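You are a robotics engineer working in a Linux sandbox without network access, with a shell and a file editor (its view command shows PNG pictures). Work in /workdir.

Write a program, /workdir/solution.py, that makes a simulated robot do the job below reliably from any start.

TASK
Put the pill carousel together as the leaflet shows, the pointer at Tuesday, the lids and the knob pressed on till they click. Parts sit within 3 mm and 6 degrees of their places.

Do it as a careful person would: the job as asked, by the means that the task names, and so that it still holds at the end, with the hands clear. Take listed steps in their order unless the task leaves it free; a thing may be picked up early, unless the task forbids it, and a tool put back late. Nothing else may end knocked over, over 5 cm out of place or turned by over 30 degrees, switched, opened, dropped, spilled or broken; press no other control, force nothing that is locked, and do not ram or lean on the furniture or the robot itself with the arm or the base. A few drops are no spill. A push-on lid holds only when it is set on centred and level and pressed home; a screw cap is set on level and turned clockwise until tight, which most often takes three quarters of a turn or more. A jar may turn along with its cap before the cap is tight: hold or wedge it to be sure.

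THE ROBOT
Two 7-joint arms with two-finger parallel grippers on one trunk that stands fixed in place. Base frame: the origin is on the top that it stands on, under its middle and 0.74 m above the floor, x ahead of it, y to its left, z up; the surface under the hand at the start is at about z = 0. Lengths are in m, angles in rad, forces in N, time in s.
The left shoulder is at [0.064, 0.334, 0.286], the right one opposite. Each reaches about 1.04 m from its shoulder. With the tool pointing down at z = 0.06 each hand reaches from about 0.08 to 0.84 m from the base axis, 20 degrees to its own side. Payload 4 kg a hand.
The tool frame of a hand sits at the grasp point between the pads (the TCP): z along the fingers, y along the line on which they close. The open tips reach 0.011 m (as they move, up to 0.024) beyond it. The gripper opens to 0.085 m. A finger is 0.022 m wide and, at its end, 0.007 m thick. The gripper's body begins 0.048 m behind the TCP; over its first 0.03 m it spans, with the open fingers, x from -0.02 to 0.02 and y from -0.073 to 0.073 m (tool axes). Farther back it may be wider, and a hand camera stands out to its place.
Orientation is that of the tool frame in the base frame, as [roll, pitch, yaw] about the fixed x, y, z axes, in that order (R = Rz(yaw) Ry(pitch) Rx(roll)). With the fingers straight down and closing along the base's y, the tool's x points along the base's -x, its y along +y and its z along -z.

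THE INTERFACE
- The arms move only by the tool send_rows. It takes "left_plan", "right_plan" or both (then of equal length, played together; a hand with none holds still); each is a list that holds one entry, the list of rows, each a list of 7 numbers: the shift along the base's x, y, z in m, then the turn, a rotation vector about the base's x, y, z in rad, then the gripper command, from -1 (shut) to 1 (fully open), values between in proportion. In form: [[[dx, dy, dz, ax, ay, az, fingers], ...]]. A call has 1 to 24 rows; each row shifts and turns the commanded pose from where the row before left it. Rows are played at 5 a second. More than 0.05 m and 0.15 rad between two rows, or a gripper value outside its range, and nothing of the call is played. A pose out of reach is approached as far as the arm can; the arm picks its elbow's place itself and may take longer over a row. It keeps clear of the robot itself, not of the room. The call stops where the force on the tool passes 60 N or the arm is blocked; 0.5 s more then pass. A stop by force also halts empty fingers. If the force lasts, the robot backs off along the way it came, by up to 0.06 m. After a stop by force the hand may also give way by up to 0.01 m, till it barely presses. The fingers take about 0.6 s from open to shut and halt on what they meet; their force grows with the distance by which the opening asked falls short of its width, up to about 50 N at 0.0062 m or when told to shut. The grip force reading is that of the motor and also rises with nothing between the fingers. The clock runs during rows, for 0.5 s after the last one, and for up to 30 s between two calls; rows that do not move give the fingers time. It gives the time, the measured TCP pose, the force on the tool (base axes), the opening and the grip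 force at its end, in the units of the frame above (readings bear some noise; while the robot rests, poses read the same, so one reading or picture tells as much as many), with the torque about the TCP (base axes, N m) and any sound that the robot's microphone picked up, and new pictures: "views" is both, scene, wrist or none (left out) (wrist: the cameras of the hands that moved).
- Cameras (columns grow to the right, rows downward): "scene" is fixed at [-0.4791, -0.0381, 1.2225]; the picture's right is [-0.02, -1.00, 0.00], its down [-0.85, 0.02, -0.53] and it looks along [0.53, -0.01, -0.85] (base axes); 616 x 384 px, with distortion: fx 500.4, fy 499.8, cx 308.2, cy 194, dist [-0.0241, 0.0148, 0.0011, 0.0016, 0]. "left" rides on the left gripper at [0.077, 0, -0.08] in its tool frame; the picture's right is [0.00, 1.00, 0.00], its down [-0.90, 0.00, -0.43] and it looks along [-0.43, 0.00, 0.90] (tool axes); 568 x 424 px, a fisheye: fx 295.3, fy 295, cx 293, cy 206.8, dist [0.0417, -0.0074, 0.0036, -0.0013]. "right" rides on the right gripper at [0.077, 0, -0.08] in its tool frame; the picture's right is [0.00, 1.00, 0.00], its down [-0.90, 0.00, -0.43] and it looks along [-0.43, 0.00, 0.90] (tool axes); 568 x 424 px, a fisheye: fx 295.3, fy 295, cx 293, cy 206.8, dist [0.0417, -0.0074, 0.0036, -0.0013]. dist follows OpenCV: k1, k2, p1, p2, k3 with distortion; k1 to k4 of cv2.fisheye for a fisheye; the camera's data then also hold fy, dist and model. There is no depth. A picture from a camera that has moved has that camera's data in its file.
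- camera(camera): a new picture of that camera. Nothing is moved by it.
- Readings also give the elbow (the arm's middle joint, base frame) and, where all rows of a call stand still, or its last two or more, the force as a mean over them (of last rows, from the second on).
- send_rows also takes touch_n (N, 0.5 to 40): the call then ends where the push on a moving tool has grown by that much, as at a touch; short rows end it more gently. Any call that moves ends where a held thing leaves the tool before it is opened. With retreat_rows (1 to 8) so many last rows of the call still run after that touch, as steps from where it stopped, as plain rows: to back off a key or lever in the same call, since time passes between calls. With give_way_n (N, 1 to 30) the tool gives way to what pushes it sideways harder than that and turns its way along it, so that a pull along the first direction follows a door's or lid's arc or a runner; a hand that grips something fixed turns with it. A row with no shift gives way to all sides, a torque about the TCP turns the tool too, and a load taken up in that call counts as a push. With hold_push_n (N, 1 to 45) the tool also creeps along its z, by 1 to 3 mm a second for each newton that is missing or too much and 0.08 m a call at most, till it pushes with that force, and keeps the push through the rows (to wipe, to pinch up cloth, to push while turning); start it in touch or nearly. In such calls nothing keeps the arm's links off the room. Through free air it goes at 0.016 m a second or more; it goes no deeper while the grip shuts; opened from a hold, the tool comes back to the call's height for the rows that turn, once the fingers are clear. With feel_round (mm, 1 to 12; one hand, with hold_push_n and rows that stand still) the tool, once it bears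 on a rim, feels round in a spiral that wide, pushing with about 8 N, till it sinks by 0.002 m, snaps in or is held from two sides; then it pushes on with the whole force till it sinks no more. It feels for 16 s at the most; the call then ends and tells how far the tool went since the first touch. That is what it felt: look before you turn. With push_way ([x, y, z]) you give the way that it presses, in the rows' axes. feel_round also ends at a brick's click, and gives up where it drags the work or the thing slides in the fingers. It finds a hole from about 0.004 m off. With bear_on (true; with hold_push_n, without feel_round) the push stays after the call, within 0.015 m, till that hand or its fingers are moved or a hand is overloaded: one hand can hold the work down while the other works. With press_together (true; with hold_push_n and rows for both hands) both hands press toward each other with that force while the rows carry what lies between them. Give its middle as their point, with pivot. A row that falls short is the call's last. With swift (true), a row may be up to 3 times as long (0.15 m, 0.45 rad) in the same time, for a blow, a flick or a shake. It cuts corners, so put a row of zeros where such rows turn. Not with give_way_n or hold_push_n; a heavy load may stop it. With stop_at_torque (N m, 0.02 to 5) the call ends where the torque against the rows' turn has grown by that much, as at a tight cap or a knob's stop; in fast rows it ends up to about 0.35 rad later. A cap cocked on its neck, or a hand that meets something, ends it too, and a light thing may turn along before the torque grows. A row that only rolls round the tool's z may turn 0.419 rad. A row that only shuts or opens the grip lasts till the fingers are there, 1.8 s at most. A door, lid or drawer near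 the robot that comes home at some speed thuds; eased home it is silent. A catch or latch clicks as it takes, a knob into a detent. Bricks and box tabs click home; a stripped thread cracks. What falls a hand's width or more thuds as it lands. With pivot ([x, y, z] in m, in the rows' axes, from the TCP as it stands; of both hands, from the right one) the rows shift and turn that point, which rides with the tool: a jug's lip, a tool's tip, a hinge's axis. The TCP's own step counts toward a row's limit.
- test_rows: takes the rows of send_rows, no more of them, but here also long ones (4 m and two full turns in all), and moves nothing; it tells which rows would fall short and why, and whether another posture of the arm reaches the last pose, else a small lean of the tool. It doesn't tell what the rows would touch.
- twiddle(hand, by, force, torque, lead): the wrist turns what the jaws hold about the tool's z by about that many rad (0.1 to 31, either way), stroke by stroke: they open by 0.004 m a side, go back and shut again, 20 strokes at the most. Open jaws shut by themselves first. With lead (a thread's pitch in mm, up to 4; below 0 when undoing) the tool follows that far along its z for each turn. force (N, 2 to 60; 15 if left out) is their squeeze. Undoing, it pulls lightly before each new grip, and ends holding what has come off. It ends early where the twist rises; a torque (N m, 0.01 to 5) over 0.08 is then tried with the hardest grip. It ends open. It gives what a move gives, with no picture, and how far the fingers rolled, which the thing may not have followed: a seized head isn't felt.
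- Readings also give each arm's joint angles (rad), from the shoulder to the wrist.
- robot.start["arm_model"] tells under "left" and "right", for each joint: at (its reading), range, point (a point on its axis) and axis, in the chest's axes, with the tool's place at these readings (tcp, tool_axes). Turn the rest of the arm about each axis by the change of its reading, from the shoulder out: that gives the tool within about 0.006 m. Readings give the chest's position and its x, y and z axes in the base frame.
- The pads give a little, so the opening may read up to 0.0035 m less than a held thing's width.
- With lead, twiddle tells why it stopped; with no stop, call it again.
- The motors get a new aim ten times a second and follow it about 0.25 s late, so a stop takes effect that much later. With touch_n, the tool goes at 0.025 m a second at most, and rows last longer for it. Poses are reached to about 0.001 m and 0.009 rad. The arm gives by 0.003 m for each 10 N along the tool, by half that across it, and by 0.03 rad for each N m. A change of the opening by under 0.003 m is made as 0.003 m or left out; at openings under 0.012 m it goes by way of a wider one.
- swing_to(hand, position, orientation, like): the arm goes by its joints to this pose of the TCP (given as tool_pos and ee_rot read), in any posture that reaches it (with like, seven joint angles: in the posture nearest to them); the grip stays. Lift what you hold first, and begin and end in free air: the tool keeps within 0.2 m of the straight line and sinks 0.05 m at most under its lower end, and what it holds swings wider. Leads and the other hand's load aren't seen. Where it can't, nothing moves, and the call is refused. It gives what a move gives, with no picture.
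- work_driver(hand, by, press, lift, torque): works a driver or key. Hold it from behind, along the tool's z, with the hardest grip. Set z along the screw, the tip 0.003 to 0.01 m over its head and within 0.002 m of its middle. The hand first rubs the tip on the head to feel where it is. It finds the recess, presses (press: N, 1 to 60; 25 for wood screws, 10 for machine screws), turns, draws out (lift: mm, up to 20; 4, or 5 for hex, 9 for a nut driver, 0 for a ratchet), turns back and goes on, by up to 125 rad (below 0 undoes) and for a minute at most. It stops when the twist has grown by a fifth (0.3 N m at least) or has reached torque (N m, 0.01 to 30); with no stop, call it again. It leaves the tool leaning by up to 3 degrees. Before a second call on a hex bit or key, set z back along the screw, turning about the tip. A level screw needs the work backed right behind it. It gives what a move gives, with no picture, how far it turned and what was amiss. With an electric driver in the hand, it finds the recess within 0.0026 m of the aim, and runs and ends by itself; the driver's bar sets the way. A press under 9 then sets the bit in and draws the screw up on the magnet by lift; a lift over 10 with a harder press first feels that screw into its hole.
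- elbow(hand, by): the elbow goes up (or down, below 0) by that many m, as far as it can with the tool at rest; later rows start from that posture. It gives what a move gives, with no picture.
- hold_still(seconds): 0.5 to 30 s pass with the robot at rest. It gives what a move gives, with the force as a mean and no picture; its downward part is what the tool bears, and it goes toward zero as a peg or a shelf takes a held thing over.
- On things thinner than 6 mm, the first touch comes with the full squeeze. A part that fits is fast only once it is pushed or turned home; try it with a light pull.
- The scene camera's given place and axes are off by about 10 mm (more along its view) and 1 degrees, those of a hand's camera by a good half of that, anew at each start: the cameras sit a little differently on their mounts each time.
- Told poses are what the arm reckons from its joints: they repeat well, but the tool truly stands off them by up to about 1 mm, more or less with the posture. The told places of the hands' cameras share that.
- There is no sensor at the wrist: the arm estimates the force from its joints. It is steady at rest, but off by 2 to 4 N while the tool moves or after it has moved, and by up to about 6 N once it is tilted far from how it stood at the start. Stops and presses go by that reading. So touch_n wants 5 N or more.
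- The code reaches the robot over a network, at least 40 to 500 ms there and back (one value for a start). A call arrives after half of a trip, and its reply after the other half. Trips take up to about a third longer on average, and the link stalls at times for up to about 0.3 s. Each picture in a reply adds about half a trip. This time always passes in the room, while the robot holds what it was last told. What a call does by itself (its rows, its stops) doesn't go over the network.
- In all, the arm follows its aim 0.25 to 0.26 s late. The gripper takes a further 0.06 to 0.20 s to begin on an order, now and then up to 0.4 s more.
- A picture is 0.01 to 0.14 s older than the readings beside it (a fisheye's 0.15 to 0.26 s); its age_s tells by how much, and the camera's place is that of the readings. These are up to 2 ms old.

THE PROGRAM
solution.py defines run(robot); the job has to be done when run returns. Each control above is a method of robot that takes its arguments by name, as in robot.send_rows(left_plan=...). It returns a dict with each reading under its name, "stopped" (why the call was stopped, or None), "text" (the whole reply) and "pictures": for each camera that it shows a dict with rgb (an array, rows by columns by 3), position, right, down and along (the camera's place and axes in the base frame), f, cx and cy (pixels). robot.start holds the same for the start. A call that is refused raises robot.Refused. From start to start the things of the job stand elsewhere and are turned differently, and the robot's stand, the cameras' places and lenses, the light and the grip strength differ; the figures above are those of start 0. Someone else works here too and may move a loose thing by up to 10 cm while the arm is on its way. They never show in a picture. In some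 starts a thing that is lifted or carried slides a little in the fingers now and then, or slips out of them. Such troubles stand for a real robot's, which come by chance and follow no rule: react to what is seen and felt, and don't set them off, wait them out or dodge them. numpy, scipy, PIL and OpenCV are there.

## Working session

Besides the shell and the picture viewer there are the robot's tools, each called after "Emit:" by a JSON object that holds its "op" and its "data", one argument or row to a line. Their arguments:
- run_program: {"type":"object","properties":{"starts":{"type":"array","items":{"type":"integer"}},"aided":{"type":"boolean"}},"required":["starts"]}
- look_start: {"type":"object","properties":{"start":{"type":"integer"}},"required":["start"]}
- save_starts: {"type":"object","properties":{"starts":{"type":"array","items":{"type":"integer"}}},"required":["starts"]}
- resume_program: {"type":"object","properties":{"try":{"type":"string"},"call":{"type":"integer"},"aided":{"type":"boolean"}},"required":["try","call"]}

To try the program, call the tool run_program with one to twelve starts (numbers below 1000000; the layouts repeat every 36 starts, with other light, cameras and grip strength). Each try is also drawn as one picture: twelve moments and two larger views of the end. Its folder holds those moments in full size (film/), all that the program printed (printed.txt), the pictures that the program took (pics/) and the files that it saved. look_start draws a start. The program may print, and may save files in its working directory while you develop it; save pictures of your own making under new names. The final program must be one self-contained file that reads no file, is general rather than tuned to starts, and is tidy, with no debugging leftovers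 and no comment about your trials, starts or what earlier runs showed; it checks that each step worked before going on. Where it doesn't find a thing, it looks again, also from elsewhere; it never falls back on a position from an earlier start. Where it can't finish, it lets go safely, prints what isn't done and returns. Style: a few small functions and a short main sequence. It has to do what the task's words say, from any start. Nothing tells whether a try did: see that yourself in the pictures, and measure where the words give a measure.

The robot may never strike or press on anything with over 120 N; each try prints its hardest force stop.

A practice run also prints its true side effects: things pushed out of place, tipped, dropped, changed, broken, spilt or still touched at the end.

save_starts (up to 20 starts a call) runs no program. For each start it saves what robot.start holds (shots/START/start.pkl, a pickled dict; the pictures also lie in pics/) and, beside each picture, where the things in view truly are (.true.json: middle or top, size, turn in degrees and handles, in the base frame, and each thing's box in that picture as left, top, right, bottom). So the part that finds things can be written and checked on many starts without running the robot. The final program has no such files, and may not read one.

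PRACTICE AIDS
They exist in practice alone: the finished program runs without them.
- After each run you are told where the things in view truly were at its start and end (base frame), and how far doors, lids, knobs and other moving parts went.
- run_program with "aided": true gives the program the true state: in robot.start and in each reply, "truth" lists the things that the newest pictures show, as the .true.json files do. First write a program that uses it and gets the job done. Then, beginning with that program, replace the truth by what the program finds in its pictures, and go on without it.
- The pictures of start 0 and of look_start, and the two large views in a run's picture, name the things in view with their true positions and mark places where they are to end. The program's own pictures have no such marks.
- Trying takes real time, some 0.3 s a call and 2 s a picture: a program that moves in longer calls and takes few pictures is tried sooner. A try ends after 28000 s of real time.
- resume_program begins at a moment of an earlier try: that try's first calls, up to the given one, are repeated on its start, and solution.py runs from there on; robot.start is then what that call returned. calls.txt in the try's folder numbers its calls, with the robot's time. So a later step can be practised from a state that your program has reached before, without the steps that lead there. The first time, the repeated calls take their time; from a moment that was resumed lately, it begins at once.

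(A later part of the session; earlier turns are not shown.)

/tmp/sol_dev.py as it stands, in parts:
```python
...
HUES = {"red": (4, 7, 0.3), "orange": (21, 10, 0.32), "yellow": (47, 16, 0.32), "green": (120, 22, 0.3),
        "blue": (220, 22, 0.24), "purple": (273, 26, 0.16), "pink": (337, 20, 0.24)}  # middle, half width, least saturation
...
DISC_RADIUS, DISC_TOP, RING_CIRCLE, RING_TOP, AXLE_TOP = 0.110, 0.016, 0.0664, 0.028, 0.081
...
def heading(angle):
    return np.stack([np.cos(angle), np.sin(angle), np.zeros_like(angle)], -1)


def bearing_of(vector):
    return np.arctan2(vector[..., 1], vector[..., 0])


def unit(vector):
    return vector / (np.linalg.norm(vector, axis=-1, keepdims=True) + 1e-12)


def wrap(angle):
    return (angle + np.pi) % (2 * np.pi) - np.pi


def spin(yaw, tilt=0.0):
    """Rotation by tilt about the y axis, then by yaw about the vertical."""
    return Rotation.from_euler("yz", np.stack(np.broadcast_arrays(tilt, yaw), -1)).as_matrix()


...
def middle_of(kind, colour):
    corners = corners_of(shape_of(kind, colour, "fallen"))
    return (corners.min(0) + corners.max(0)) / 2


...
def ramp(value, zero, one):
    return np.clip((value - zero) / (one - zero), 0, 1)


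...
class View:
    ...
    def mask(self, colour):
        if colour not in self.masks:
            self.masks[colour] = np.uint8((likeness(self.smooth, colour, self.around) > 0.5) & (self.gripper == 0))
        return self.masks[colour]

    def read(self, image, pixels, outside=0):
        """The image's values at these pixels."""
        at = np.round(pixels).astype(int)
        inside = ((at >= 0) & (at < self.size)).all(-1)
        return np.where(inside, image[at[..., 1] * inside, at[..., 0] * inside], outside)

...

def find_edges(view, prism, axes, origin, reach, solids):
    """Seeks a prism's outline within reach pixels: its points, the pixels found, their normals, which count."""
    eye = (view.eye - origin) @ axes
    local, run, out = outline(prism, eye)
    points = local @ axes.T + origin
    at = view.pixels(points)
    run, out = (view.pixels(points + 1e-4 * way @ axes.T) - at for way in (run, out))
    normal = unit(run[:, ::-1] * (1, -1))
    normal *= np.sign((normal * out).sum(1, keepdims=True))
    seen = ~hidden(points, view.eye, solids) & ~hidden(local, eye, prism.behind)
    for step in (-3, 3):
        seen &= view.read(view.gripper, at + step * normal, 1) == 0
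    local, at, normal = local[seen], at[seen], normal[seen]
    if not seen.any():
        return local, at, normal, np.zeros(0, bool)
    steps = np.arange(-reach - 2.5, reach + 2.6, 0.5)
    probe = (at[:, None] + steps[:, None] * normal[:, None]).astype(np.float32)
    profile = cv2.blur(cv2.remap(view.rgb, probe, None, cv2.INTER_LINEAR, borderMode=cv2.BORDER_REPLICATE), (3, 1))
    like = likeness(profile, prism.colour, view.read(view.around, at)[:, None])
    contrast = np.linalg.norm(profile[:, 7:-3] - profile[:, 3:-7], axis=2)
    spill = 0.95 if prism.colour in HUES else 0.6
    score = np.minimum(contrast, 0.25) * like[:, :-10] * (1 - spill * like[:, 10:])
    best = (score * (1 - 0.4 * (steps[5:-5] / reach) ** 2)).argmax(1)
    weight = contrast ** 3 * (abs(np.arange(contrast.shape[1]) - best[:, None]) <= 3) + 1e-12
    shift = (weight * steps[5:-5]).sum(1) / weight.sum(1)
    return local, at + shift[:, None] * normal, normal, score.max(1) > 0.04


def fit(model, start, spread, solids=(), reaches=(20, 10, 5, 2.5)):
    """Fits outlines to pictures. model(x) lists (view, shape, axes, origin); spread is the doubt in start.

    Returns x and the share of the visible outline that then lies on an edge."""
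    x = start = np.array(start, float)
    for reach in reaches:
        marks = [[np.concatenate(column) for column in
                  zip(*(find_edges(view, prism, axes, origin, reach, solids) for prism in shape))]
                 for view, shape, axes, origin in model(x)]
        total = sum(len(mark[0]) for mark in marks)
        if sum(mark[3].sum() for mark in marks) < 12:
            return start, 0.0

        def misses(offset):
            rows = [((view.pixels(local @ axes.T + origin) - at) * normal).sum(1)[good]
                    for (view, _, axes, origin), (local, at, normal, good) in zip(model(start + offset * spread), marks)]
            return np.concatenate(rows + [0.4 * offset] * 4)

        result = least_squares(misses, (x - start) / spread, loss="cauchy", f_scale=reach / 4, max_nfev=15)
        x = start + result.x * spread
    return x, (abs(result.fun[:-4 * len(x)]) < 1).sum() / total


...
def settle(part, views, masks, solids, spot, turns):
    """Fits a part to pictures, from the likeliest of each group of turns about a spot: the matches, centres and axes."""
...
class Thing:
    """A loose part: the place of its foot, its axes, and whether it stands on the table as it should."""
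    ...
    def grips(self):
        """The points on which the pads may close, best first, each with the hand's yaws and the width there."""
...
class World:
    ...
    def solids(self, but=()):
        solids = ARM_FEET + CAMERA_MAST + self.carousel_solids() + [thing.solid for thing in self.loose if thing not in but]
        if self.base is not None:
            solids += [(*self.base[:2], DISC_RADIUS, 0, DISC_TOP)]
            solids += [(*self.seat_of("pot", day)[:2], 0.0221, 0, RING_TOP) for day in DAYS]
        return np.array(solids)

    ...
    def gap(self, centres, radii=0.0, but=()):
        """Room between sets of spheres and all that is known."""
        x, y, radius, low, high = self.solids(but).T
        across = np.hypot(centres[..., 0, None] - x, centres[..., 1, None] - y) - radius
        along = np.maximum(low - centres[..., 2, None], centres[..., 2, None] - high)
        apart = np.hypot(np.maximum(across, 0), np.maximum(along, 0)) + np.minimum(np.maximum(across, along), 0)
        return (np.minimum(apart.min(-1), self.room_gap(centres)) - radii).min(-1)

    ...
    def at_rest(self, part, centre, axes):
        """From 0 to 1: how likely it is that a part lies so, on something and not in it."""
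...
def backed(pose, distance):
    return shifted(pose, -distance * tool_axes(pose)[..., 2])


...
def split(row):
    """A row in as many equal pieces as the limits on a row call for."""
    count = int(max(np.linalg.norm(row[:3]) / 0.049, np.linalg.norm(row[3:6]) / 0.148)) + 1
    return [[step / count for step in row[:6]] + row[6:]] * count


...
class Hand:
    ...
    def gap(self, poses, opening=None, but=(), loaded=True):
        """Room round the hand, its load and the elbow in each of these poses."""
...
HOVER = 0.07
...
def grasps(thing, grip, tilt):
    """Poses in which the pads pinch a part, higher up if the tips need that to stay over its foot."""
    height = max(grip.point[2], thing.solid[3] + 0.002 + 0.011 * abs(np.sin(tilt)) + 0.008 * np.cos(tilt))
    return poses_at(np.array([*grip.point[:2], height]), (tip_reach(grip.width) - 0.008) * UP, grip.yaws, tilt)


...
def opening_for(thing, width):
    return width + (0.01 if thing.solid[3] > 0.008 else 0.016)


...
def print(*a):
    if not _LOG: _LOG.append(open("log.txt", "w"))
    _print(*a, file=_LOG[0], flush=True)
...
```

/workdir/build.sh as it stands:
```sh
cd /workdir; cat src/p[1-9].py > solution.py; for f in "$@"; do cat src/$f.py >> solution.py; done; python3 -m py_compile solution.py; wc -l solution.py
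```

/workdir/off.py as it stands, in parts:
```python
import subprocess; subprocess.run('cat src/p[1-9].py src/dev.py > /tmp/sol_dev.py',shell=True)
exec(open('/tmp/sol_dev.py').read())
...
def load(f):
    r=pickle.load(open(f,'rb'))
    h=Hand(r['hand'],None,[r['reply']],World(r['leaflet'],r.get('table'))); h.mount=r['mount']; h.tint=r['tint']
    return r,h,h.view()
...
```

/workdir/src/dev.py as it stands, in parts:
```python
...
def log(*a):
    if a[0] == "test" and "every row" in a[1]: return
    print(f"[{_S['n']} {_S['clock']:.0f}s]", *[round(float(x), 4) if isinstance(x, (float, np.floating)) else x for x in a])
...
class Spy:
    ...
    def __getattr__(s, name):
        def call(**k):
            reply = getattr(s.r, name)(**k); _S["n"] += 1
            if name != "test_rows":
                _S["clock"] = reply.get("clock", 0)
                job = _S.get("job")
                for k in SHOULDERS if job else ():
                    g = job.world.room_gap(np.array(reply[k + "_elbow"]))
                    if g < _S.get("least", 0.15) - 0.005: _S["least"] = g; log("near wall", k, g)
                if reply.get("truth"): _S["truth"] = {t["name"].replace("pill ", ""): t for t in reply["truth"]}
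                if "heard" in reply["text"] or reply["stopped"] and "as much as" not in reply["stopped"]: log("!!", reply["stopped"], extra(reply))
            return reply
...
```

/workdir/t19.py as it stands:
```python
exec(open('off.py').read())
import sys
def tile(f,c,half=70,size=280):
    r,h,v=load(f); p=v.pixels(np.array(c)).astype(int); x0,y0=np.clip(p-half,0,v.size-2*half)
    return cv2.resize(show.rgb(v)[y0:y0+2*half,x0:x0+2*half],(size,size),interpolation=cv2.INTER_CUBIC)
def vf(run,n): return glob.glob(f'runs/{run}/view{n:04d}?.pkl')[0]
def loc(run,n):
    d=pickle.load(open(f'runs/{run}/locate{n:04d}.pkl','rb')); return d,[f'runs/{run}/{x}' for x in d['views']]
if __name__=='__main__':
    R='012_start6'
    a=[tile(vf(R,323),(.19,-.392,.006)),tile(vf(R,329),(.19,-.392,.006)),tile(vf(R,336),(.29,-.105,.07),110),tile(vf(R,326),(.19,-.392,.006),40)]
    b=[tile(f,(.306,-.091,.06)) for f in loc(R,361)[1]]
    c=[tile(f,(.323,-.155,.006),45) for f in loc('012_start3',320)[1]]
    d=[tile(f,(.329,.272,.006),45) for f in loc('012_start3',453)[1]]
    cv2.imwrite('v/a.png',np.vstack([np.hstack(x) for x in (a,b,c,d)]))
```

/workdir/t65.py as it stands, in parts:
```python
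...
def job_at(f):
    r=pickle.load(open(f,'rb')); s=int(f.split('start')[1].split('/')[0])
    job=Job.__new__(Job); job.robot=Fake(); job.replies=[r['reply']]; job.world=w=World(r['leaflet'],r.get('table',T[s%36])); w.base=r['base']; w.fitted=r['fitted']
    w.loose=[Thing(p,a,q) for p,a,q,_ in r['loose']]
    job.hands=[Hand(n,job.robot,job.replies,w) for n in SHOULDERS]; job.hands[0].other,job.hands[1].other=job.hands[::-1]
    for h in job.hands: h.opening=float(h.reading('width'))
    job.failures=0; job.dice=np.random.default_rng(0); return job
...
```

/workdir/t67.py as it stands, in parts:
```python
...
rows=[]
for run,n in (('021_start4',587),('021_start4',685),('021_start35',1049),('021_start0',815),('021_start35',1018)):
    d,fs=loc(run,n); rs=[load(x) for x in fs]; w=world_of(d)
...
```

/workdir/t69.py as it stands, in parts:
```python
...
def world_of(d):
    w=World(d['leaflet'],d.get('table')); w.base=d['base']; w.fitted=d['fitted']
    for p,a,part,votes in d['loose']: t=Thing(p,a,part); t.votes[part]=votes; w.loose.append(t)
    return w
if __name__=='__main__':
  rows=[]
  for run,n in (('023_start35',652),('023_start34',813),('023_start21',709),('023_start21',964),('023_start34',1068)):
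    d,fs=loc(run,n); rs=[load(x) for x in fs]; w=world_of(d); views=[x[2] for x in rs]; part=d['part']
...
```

```bash
cd /workdir && cat > t71.py <<'E'
exec(open('t69.py').read().split("if __name__=='__main__':\n  rows")[0])
import inspect
src=open('/tmp/sol_dev.py').read()
lo,hi,spill,thr=map(float,sys.argv[1:5])
_like=likeness
def likeness(rgb,colour,around):
    if colour!='pale': return _like(rgb,colour,around)
    flat = np.ascontiguousarray(rgb, np.float32).reshape(-1, 1, 3)
    hue, saturation, value = np.moveaxis(cv2.cvtColor(flat, cv2.COLOR_RGB2HSV).reshape(rgb.shape), -1, 0)
    green = (rgb[..., 1] - (rgb[..., 0] + rgb[..., 2]) / 2) / (value + 0.02)
    return ramp(green, 0.10, 0.06) * ramp(saturation, 0.3, 0.2)*ramp(value,lo,hi)
fe=src[src.index('def find_edges'):src.index('def fit(')].replace('spill = 0.95 if prism.colour in HUES else 0.6',f'spill = 0.95 if prism.colour in HUES else {spill} if prism.colour=="pale" else 0.6').replace('> 0.04',f'> {thr}')
exec(fe)
for run,n in (('023_start35',652),('023_start35',763),('023_start34',813),('023_start34',918),('023_start34',1068),('023_start21',709),('023_start21',837),('023_start21',964),('021_start0',790),('021_start34',996),('021_start4',573)):
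    d,fs=loc(run,n); rs=[load(x) for x in fs]; w=world_of(d); views=[x[2] for x in rs]; part=('knob','pale')
    masks=[np.float32(v.mask('pale')) for v in views]; solids=[s for s in w.solids() if s[4]>RING_TOP]
    solids+=[(*(w.base[:2]+r*heading(w.base[2])[:2]),0.008,0.062,0.071) for r in (0.02,0.03,0.038)]
    found=[]; t0=time.time()
    for a in np.arange(7)*2*np.pi/7+np.pi/7:
        spot=np.array([*w.base[:2],0.032])+0.03*heading(w.base[2]+a)
        turns=[[spin(w.base[2]+a+y,np.pi/2)] for y in np.arange(8)*np.pi/4]+[[np.eye(3)],[spin(0,np.pi)]]
        found+=settle(part,views,masks,solids,spot,turns)
    found=sorted(((m*w.at_rest(part,c,ax),m,c,ax) for m,c,ax in found),key=lambda f:-f[0])
    out=[]
    for f in found:
        o=f[2]-(*w.base[:2],0); a=wrap(bearing_of(o)-w.base[2])
        if all(abs(wrap(a-b))>.5 for b,_ in out): out.append((a,'%.2f r%.3f a%.0f z%.3f t%.0f'%(f[0],np.hypot(*o[:2]),np.degrees(a),o[2],np.degrees(np.arccos(f[3][2,2])))))
    print(run,n,' | '.join(s for _,s in out[:3]))
E
python3 t71.py .15 .3 .3 .04 > /tmp/a.txt & python3 t71.py .25 .45 .5 .03 > /tmp/b.txt; wait; cat /tmp/a.txt; echo; cat /tmp/b.txt
```

```text
023_start35 652 0.65 r0.029 a-177 z0.032 t96 | 0.42 r0.027 a-135 z0.032 t84 | 0.30 r0.027 a-86 z0.030 t62
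023_start35 763 0.63 r0.029 a-178 z0.032 t97 | 0.35 r0.033 a-133 z0.030 t97 | 0.30 r0.028 a84 z0.019 t63
023_start34 813 0.37 r0.031 a29 z0.029 t86 | 0.31 r0.026 a-67 z0.038 t104 | 0.30 r0.027 a123 z0.024 t90
023_start34 918 0.39 r0.029 a25 z0.033 t83 | 0.34 r0.038 a-124 z0.027 t82 | 0.32 r0.030 a-69 z0.021 t73
023_start34 1068 0.38 r0.025 a16 z0.031 t90 | 0.34 r0.029 a-78 z0.033 t95 | 0.33 r0.032 a130 z0.019 t84
023_start21 709 0.65 r0.033 a-89 z0.032 t94 | 0.37 r0.027 a-22 z0.027 t90 | 0.36 r0.029 a-125 z0.039 t84
023_start21 837 0.58 r0.033 a-89 z0.032 t94 | 0.38 r0.031 a24 z0.033 t98 | 0.35 r0.029 a-34 z0.034 t97
023_start21 964 0.53 r0.031 a-86 z0.033 t91 | 0.43 r0.028 a22 z0.040 t91 | 0.34 r0.027 a-28 z0.041 t87
021_start0 790 0.29 r0.028 a29 z0.033 t99 | 0.29 r0.026 a-121 z0.034 t93 | 0.28 r0.031 a-89 z0.023 t69
021_start34 996 0.32 r0.031 a-72 z0.028 t92 | 0.30 r0.032 a-35 z0.038 t2 | 0.29 r0.034 a-129 z0.033 t110
021_start4 573 0.31 r0.029 a-25 z0.034 t83 | 0.31 r0.032 a121 z0.023 t87 | 0.31 r0.025 a82 z0.026 t86

023_start35 652 0.60 r0.029 a-177 z0.032 t96 | 0.33 r0.027 a-133 z0.032 t87 | 0.29 r0.028 a-88 z0.029 t3
023_start35 763 0.56 r0.029 a-178 z0.032 t97 | 0.29 r0.032 a-133 z0.030 t97 | 0.28 r0.028 a-67 z0.025 t86
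023_start34 813 0.29 r0.031 a28 z0.028 t81 | 0.27 r0.024 a129 z0.030 t95 | 0.24 r0.029 a-24 z0.021 t73
023_start34 918 0.38 r0.029 a26 z0.033 t83 | 0.32 r0.039 a-125 z0.028 t88 | 0.29 r0.031 a-69 z0.023 t77
023_start34 1068 0.29 r0.029 a134 z0.023 t73 | 0.26 r0.033 a168 z0.033 t78 | 0.26 r0.028 a-74 z0.038 t92
023_start21 709 0.54 r0.033 a-89 z0.032 t94 | 0.33 r0.027 a34 z0.038 t96 | 0.32 r0.028 a-31 z0.034 t110
023_start21 837 0.53 r0.033 a-89 z0.032 t94 | 0.31 r0.028 a-25 z0.032 t87 | 0.30 r0.029 a135 z0.028 t8
023_start21 964 0.58 r0.033 a-88 z0.032 t95 | 0.41 r0.025 a19 z0.039 t98 | 0.35 r0.023 a-27 z0.042 t95
021_start0 790 0.27 r0.026 a-120 z0.035 t95 | 0.25 r0.035 a-179 z0.018 t76 | 0.24 r0.022 a25 z0.025 t95
021_start34 996 0.31 r0.033 a-77 z0.023 t90 | 0.30 r0.034 a-129 z0.035 t114 | 0.24 r0.032 a122 z0.022 t86
021_start4 573 0.31 r0.029 a123 z0.026 t85 | 0.31 r0.024 a83 z0.025 t88 | 0.27 r0.028 a25 z0.030 t95
```

```bash
cd /workdir && cat > t72.py <<'E'
exec(open('t65.py').read().split("if __name__")[0])
for run,n,r,a,up in (('023_start35',652,.029,-177.5,[-0.9,0.44,-0.1]),('023_start21',709,.033,-89,[.66,-.75,-.07])):
    d=pickle.load(open(f'runs/{run}/locate{n:04d}.pkl','rb')); job=job_at(f'runs/{run}/'+d['views'][0]); w=job.world
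    c=np.array([*w.base[:2],.032])+r*heading(w.base[2]+np.radians(a)); up=unit(np.array(up))
    ax=spin(bearing_of(up),np.arccos(up[2])); th=Thing(c-ax@middle_of('knob','white'),ax,('knob','white')); w.loose=[th]
    print(run,'axis vs radial',np.degrees(wrap(bearing_of(up)-w.base[2]-np.radians(a))))
    h=job.hands[0]
    for g in th.grips():
        out=[]
        for tilt in (0,.3,-.3):
            poses=grasps(th,g,tilt)
            out.append([np.min([h.gap(backed(poses,dd),op,[th]) for dd in (0,.02,.045,HOVER)],0).max()*1000 for op in (opening_for(th,g.width),g.width+.004)])
        print('  ',(1000*(g.point-c)).round(0),'yaw %.0f w %.4f'%(np.degrees(wrap(g.yaws[0]-bearing_of(up))),g.width),np.round(out,1).tolist())
E
python3 t72.py
```

```text
023_start35 axis vs radial -20.359968770861094
   [-2.  1. -1.] yaw 0 w 0.0319 [[-13.6, -12.9], [-6.8, -5.1], [-6.8, -5.1]]
   [-9.  4. -1.] yaw 0 w 0.0319 [[-13.6, -14.3], [-12.4, -11.9], [-12.4, -11.9]]
   [ 4. -2. -1.] yaw 0 w 0.0319 [[-6.8, -6.2], [-4.4, -7.2], [-4.4, -7.2]]
   [-2.  1.  3.] yaw 0 w 0.0319 [[-10.3, -11.0], [-6.8, -5.8], [-6.8, -5.8]]
   [-9.  4.  3.] yaw 0 w 0.0319 [[-13.2, -11.0], [-12.1, -11.9], [-12.1, -11.9]]
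   [ 4. -2.  3.] yaw 0 w 0.0319 [[-6.7, -6.2], [-2.7, -5.3], [-2.7, -5.3]]
   [-2.  1.  8.] yaw 0 w 0.0319 [[-11.4, -9.7], [-7.4, -6.1], [-7.4, -6.1]]
   [-9.  4.  8.] yaw 0 w 0.0319 [[-13.2, -10.7], [-12.1, -11.4], [-12.1, -11.4]]
   [ 4. -2.  8.] yaw 0 w 0.0319 [[-5.3, -3.9], [-2.2, -4.8], [-2.2, -4.8]]
   [-0.  0. -1.] yaw 90 w 0.0285 [[-12.5, -12.9], [-11.2, -9.6], [-11.2, -9.6]]
   [-3. -6. -1.] yaw 90 w 0.0285 [[-10.0, -10.9], [-9.8, -10.8], [-9.8, -10.8]]
   [ 3.  6. -1.] yaw 90 w 0.0285 [[-15.6, -18.3], [-15.0, -12.9], [-15.0, -12.9]]
   [-0.  0.  3.] yaw 90 w 0.0282 [[-12.3, -12.9], [-10.8, -9.4], [-10.8, -9.4]]
   [-3. -6.  3.] yaw 90 w 0.0282 [[-8.7, -8.9], [-10.2, -10.8], [-10.2, -10.8]]
   [3. 6. 3.] yaw 90 w 0.0282 [[-15.6, -18.0], [-14.0, -12.3], [-14.0, -12.3]]
   [-1.  0.  8.] yaw 90 w 0.0276 [[-13.8, -14.3], [-10.6, -9.0], [-10.6, -9.0]]
   [-4. -6.  8.] yaw 90 w 0.0276 [[-8.8, -8.9], [-8.2, -7.9], [-8.2, -7.9]]
   [2. 7. 8.] yaw 90 w 0.0276 [[-14.4, -14.3], [-14.9, -14.8], [-14.9, -14.8]]
023_start21 axis vs radial -139.83293724463996
   [ 2. -2. -0.] yaw 0 w 0.0319 [[-13.4, -14.1], [-12.0, -13.2], [-12.0, -13.2]]
   [ 6. -7. -0.] yaw 0 w 0.0319 [[-9.0, -9.9], [-12.5, -13.5], [-12.5, -13.5]]
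   [-3.  3. -0.] yaw 0 w 0.0319 [[-17.0, -14.5], [-15.8, -14.6], [-15.8, -14.6]]
   [ 2. -2.  3.] yaw 0 w 0.0319 [[-11.4, -10.9], [-10.4, -10.1], [-10.4, -10.1]]
   [ 6. -7.  3.] yaw 0 w 0.0319 [[-8.8, -8.8], [-10.8, -12.1], [-10.8, -12.1]]
   [-3.  3.  3.] yaw 0 w 0.0319 [[-17.0, -14.5], [-15.8, -13.7], [-15.8, -13.7]]
   [ 2. -2.  9.] yaw 0 w 0.0319 [[-11.6, -10.9], [-10.4, -9.6], [-10.4, -9.6]]
   [ 6. -7.  9.] yaw 0 w 0.0319 [[-8.9, -8.9], [-9.4, -8.8], [-9.4, -8.8]]
   [-3.  3.  9.] yaw 0 w 0.0319 [[-17.0, -14.5], [-15.8, -13.7], [-15.8, -13.7]]
   [ 0. -0. -0.] yaw 90 w 0.0278 [[-10.8, -9.1], [-4.7, -5.4], [-4.7, -5.4]]
   [ 5.  4. -0.] yaw 90 w 0.0278 [[-4.7, -5.5], [-9.8, -10.7], [-9.8, -10.7]]
   [-5. -5. -0.] yaw 90 w 0.0278 [[-13.6, -14.1], [-9.8, -8.3], [-9.8, -8.3]]
   [ 0. -0.  3.] yaw 90 w 0.0275 [[-10.3, -9.0], [-4.5, -5.5], [-4.5, -5.5]]
   [5. 4. 3.] yaw 90 w 0.0275 [[-5.0, -5.6], [-10.3, -10.0], [-10.3, -10.0]]
   [-5. -5.  3.] yaw 90 w 0.0275 [[-10.9, -11.1], [-9.7, -8.1], [-9.7, -8.1]]
   [ 0. -0.  9.] yaw 90 w 0.0271 [[-5.8, -4.8], [-4.4, -5.6], [-4.4, -5.6]]
   [6. 4. 9.] yaw 90 w 0.0271 [[-5.2, -6.2], [-5.9, -7.2], [-5.9, -7.2]]
   [-5. -5.  9.] yaw 90 w 0.0271 [[-10.9, -11.6], [-9.0, -7.7], [-9.0, -7.7]]
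```

```bash
cd /workdir && python3 - <<'E'
s=open('src/dev.py').read()
s=s.replace('''                if "heard" in reply["text"] or''','''                if job and reply["stopped"] and "left" in reply["stopped"].split("row")[-1]:
                    for h in job.hands:
                        if h.load: p = np.array(reply[h.name + "_tool_pos"]); log("FELL", h.load.part, "r %.3f z %.3f" % (np.linalg.norm(p[:2] - job.world.base[:2]), p[2]))
                if "heard" in reply["text"] or''')
open('src/dev.py','w').write(s)
E
grep -h '!!' runs/018_start29/log.txt | grep -v snap | cut -c1-250 | head -3; cat sumlog.py; sh build.sh dev
```

```text
[108 170s] !! stopped in row 13 (right hand): the held thing left the tool; the commanded pose is now the measured one []
[217 346s] !! stopped in row 8 (left hand): the held thing left the tool; the commanded pose is now the measured one []
[453 704s] !! stopped in row 9 (right hand): the held thing left the tool; the commanded pose is now the measured one []
import sys,re
full='-v' in sys.argv
for run in sys.argv[1:]:
    if run=='-v': continue
    print('##',run); last=None; rep=0
    for l in open(run+'/log.txt'):
        l=re.sub(r' +',' ',l.rstrip()).replace('np.float64','').replace('; the commanded pose is now the measured one','')
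        if re.search(r'\] (go|risen|off|base|lined up|top|width|seat|mark|elbow|calibrate|press 24 .*True)',l) or "heard: snap" in l: continue
        if not full and re.search(r'\] (load|measure|touch|=====|press .*True|press 24|test|!! .*sank|!! None|things \[\] missing \[\])',l): continue
        if 'the held thing left the tool' in l and '!!' not in l: continue
        l=re.sub(r'(\d\.\d\d\d?)\d+',r'\1',l); l=re.sub(r'^\[(\d+) \d+s\]',r'\1',l)
        l=re.sub(r"fallen \[(\([^)]*\), \([^)]*\)).*?\] (None|\(\[.*)",r'fallen \1 \2',l)
        l=re.sub(r"\['the (left|right) tool went.*",'',l)
        if l==last: rep+=1; continue
        if rep: print('  x',rep+1)
        last,rep=l,0
        print(l[:170])
1611 solution.py
```

```bash
cd /workdir && sed -i 's/if job and reply\["stopped"\] and "left" in reply\["stopped"\].split("row")\[-1\]:/if job and reply["stopped"] and "left the tool" in reply["stopped"]:/' src/dev.py && sh build.sh dev && df -h /workdir | tail -1 && du -sh runs
```

```text
1611 solution.py
/dev/vda        252G  7.1G   75G   9% /
5.6G	runs
```

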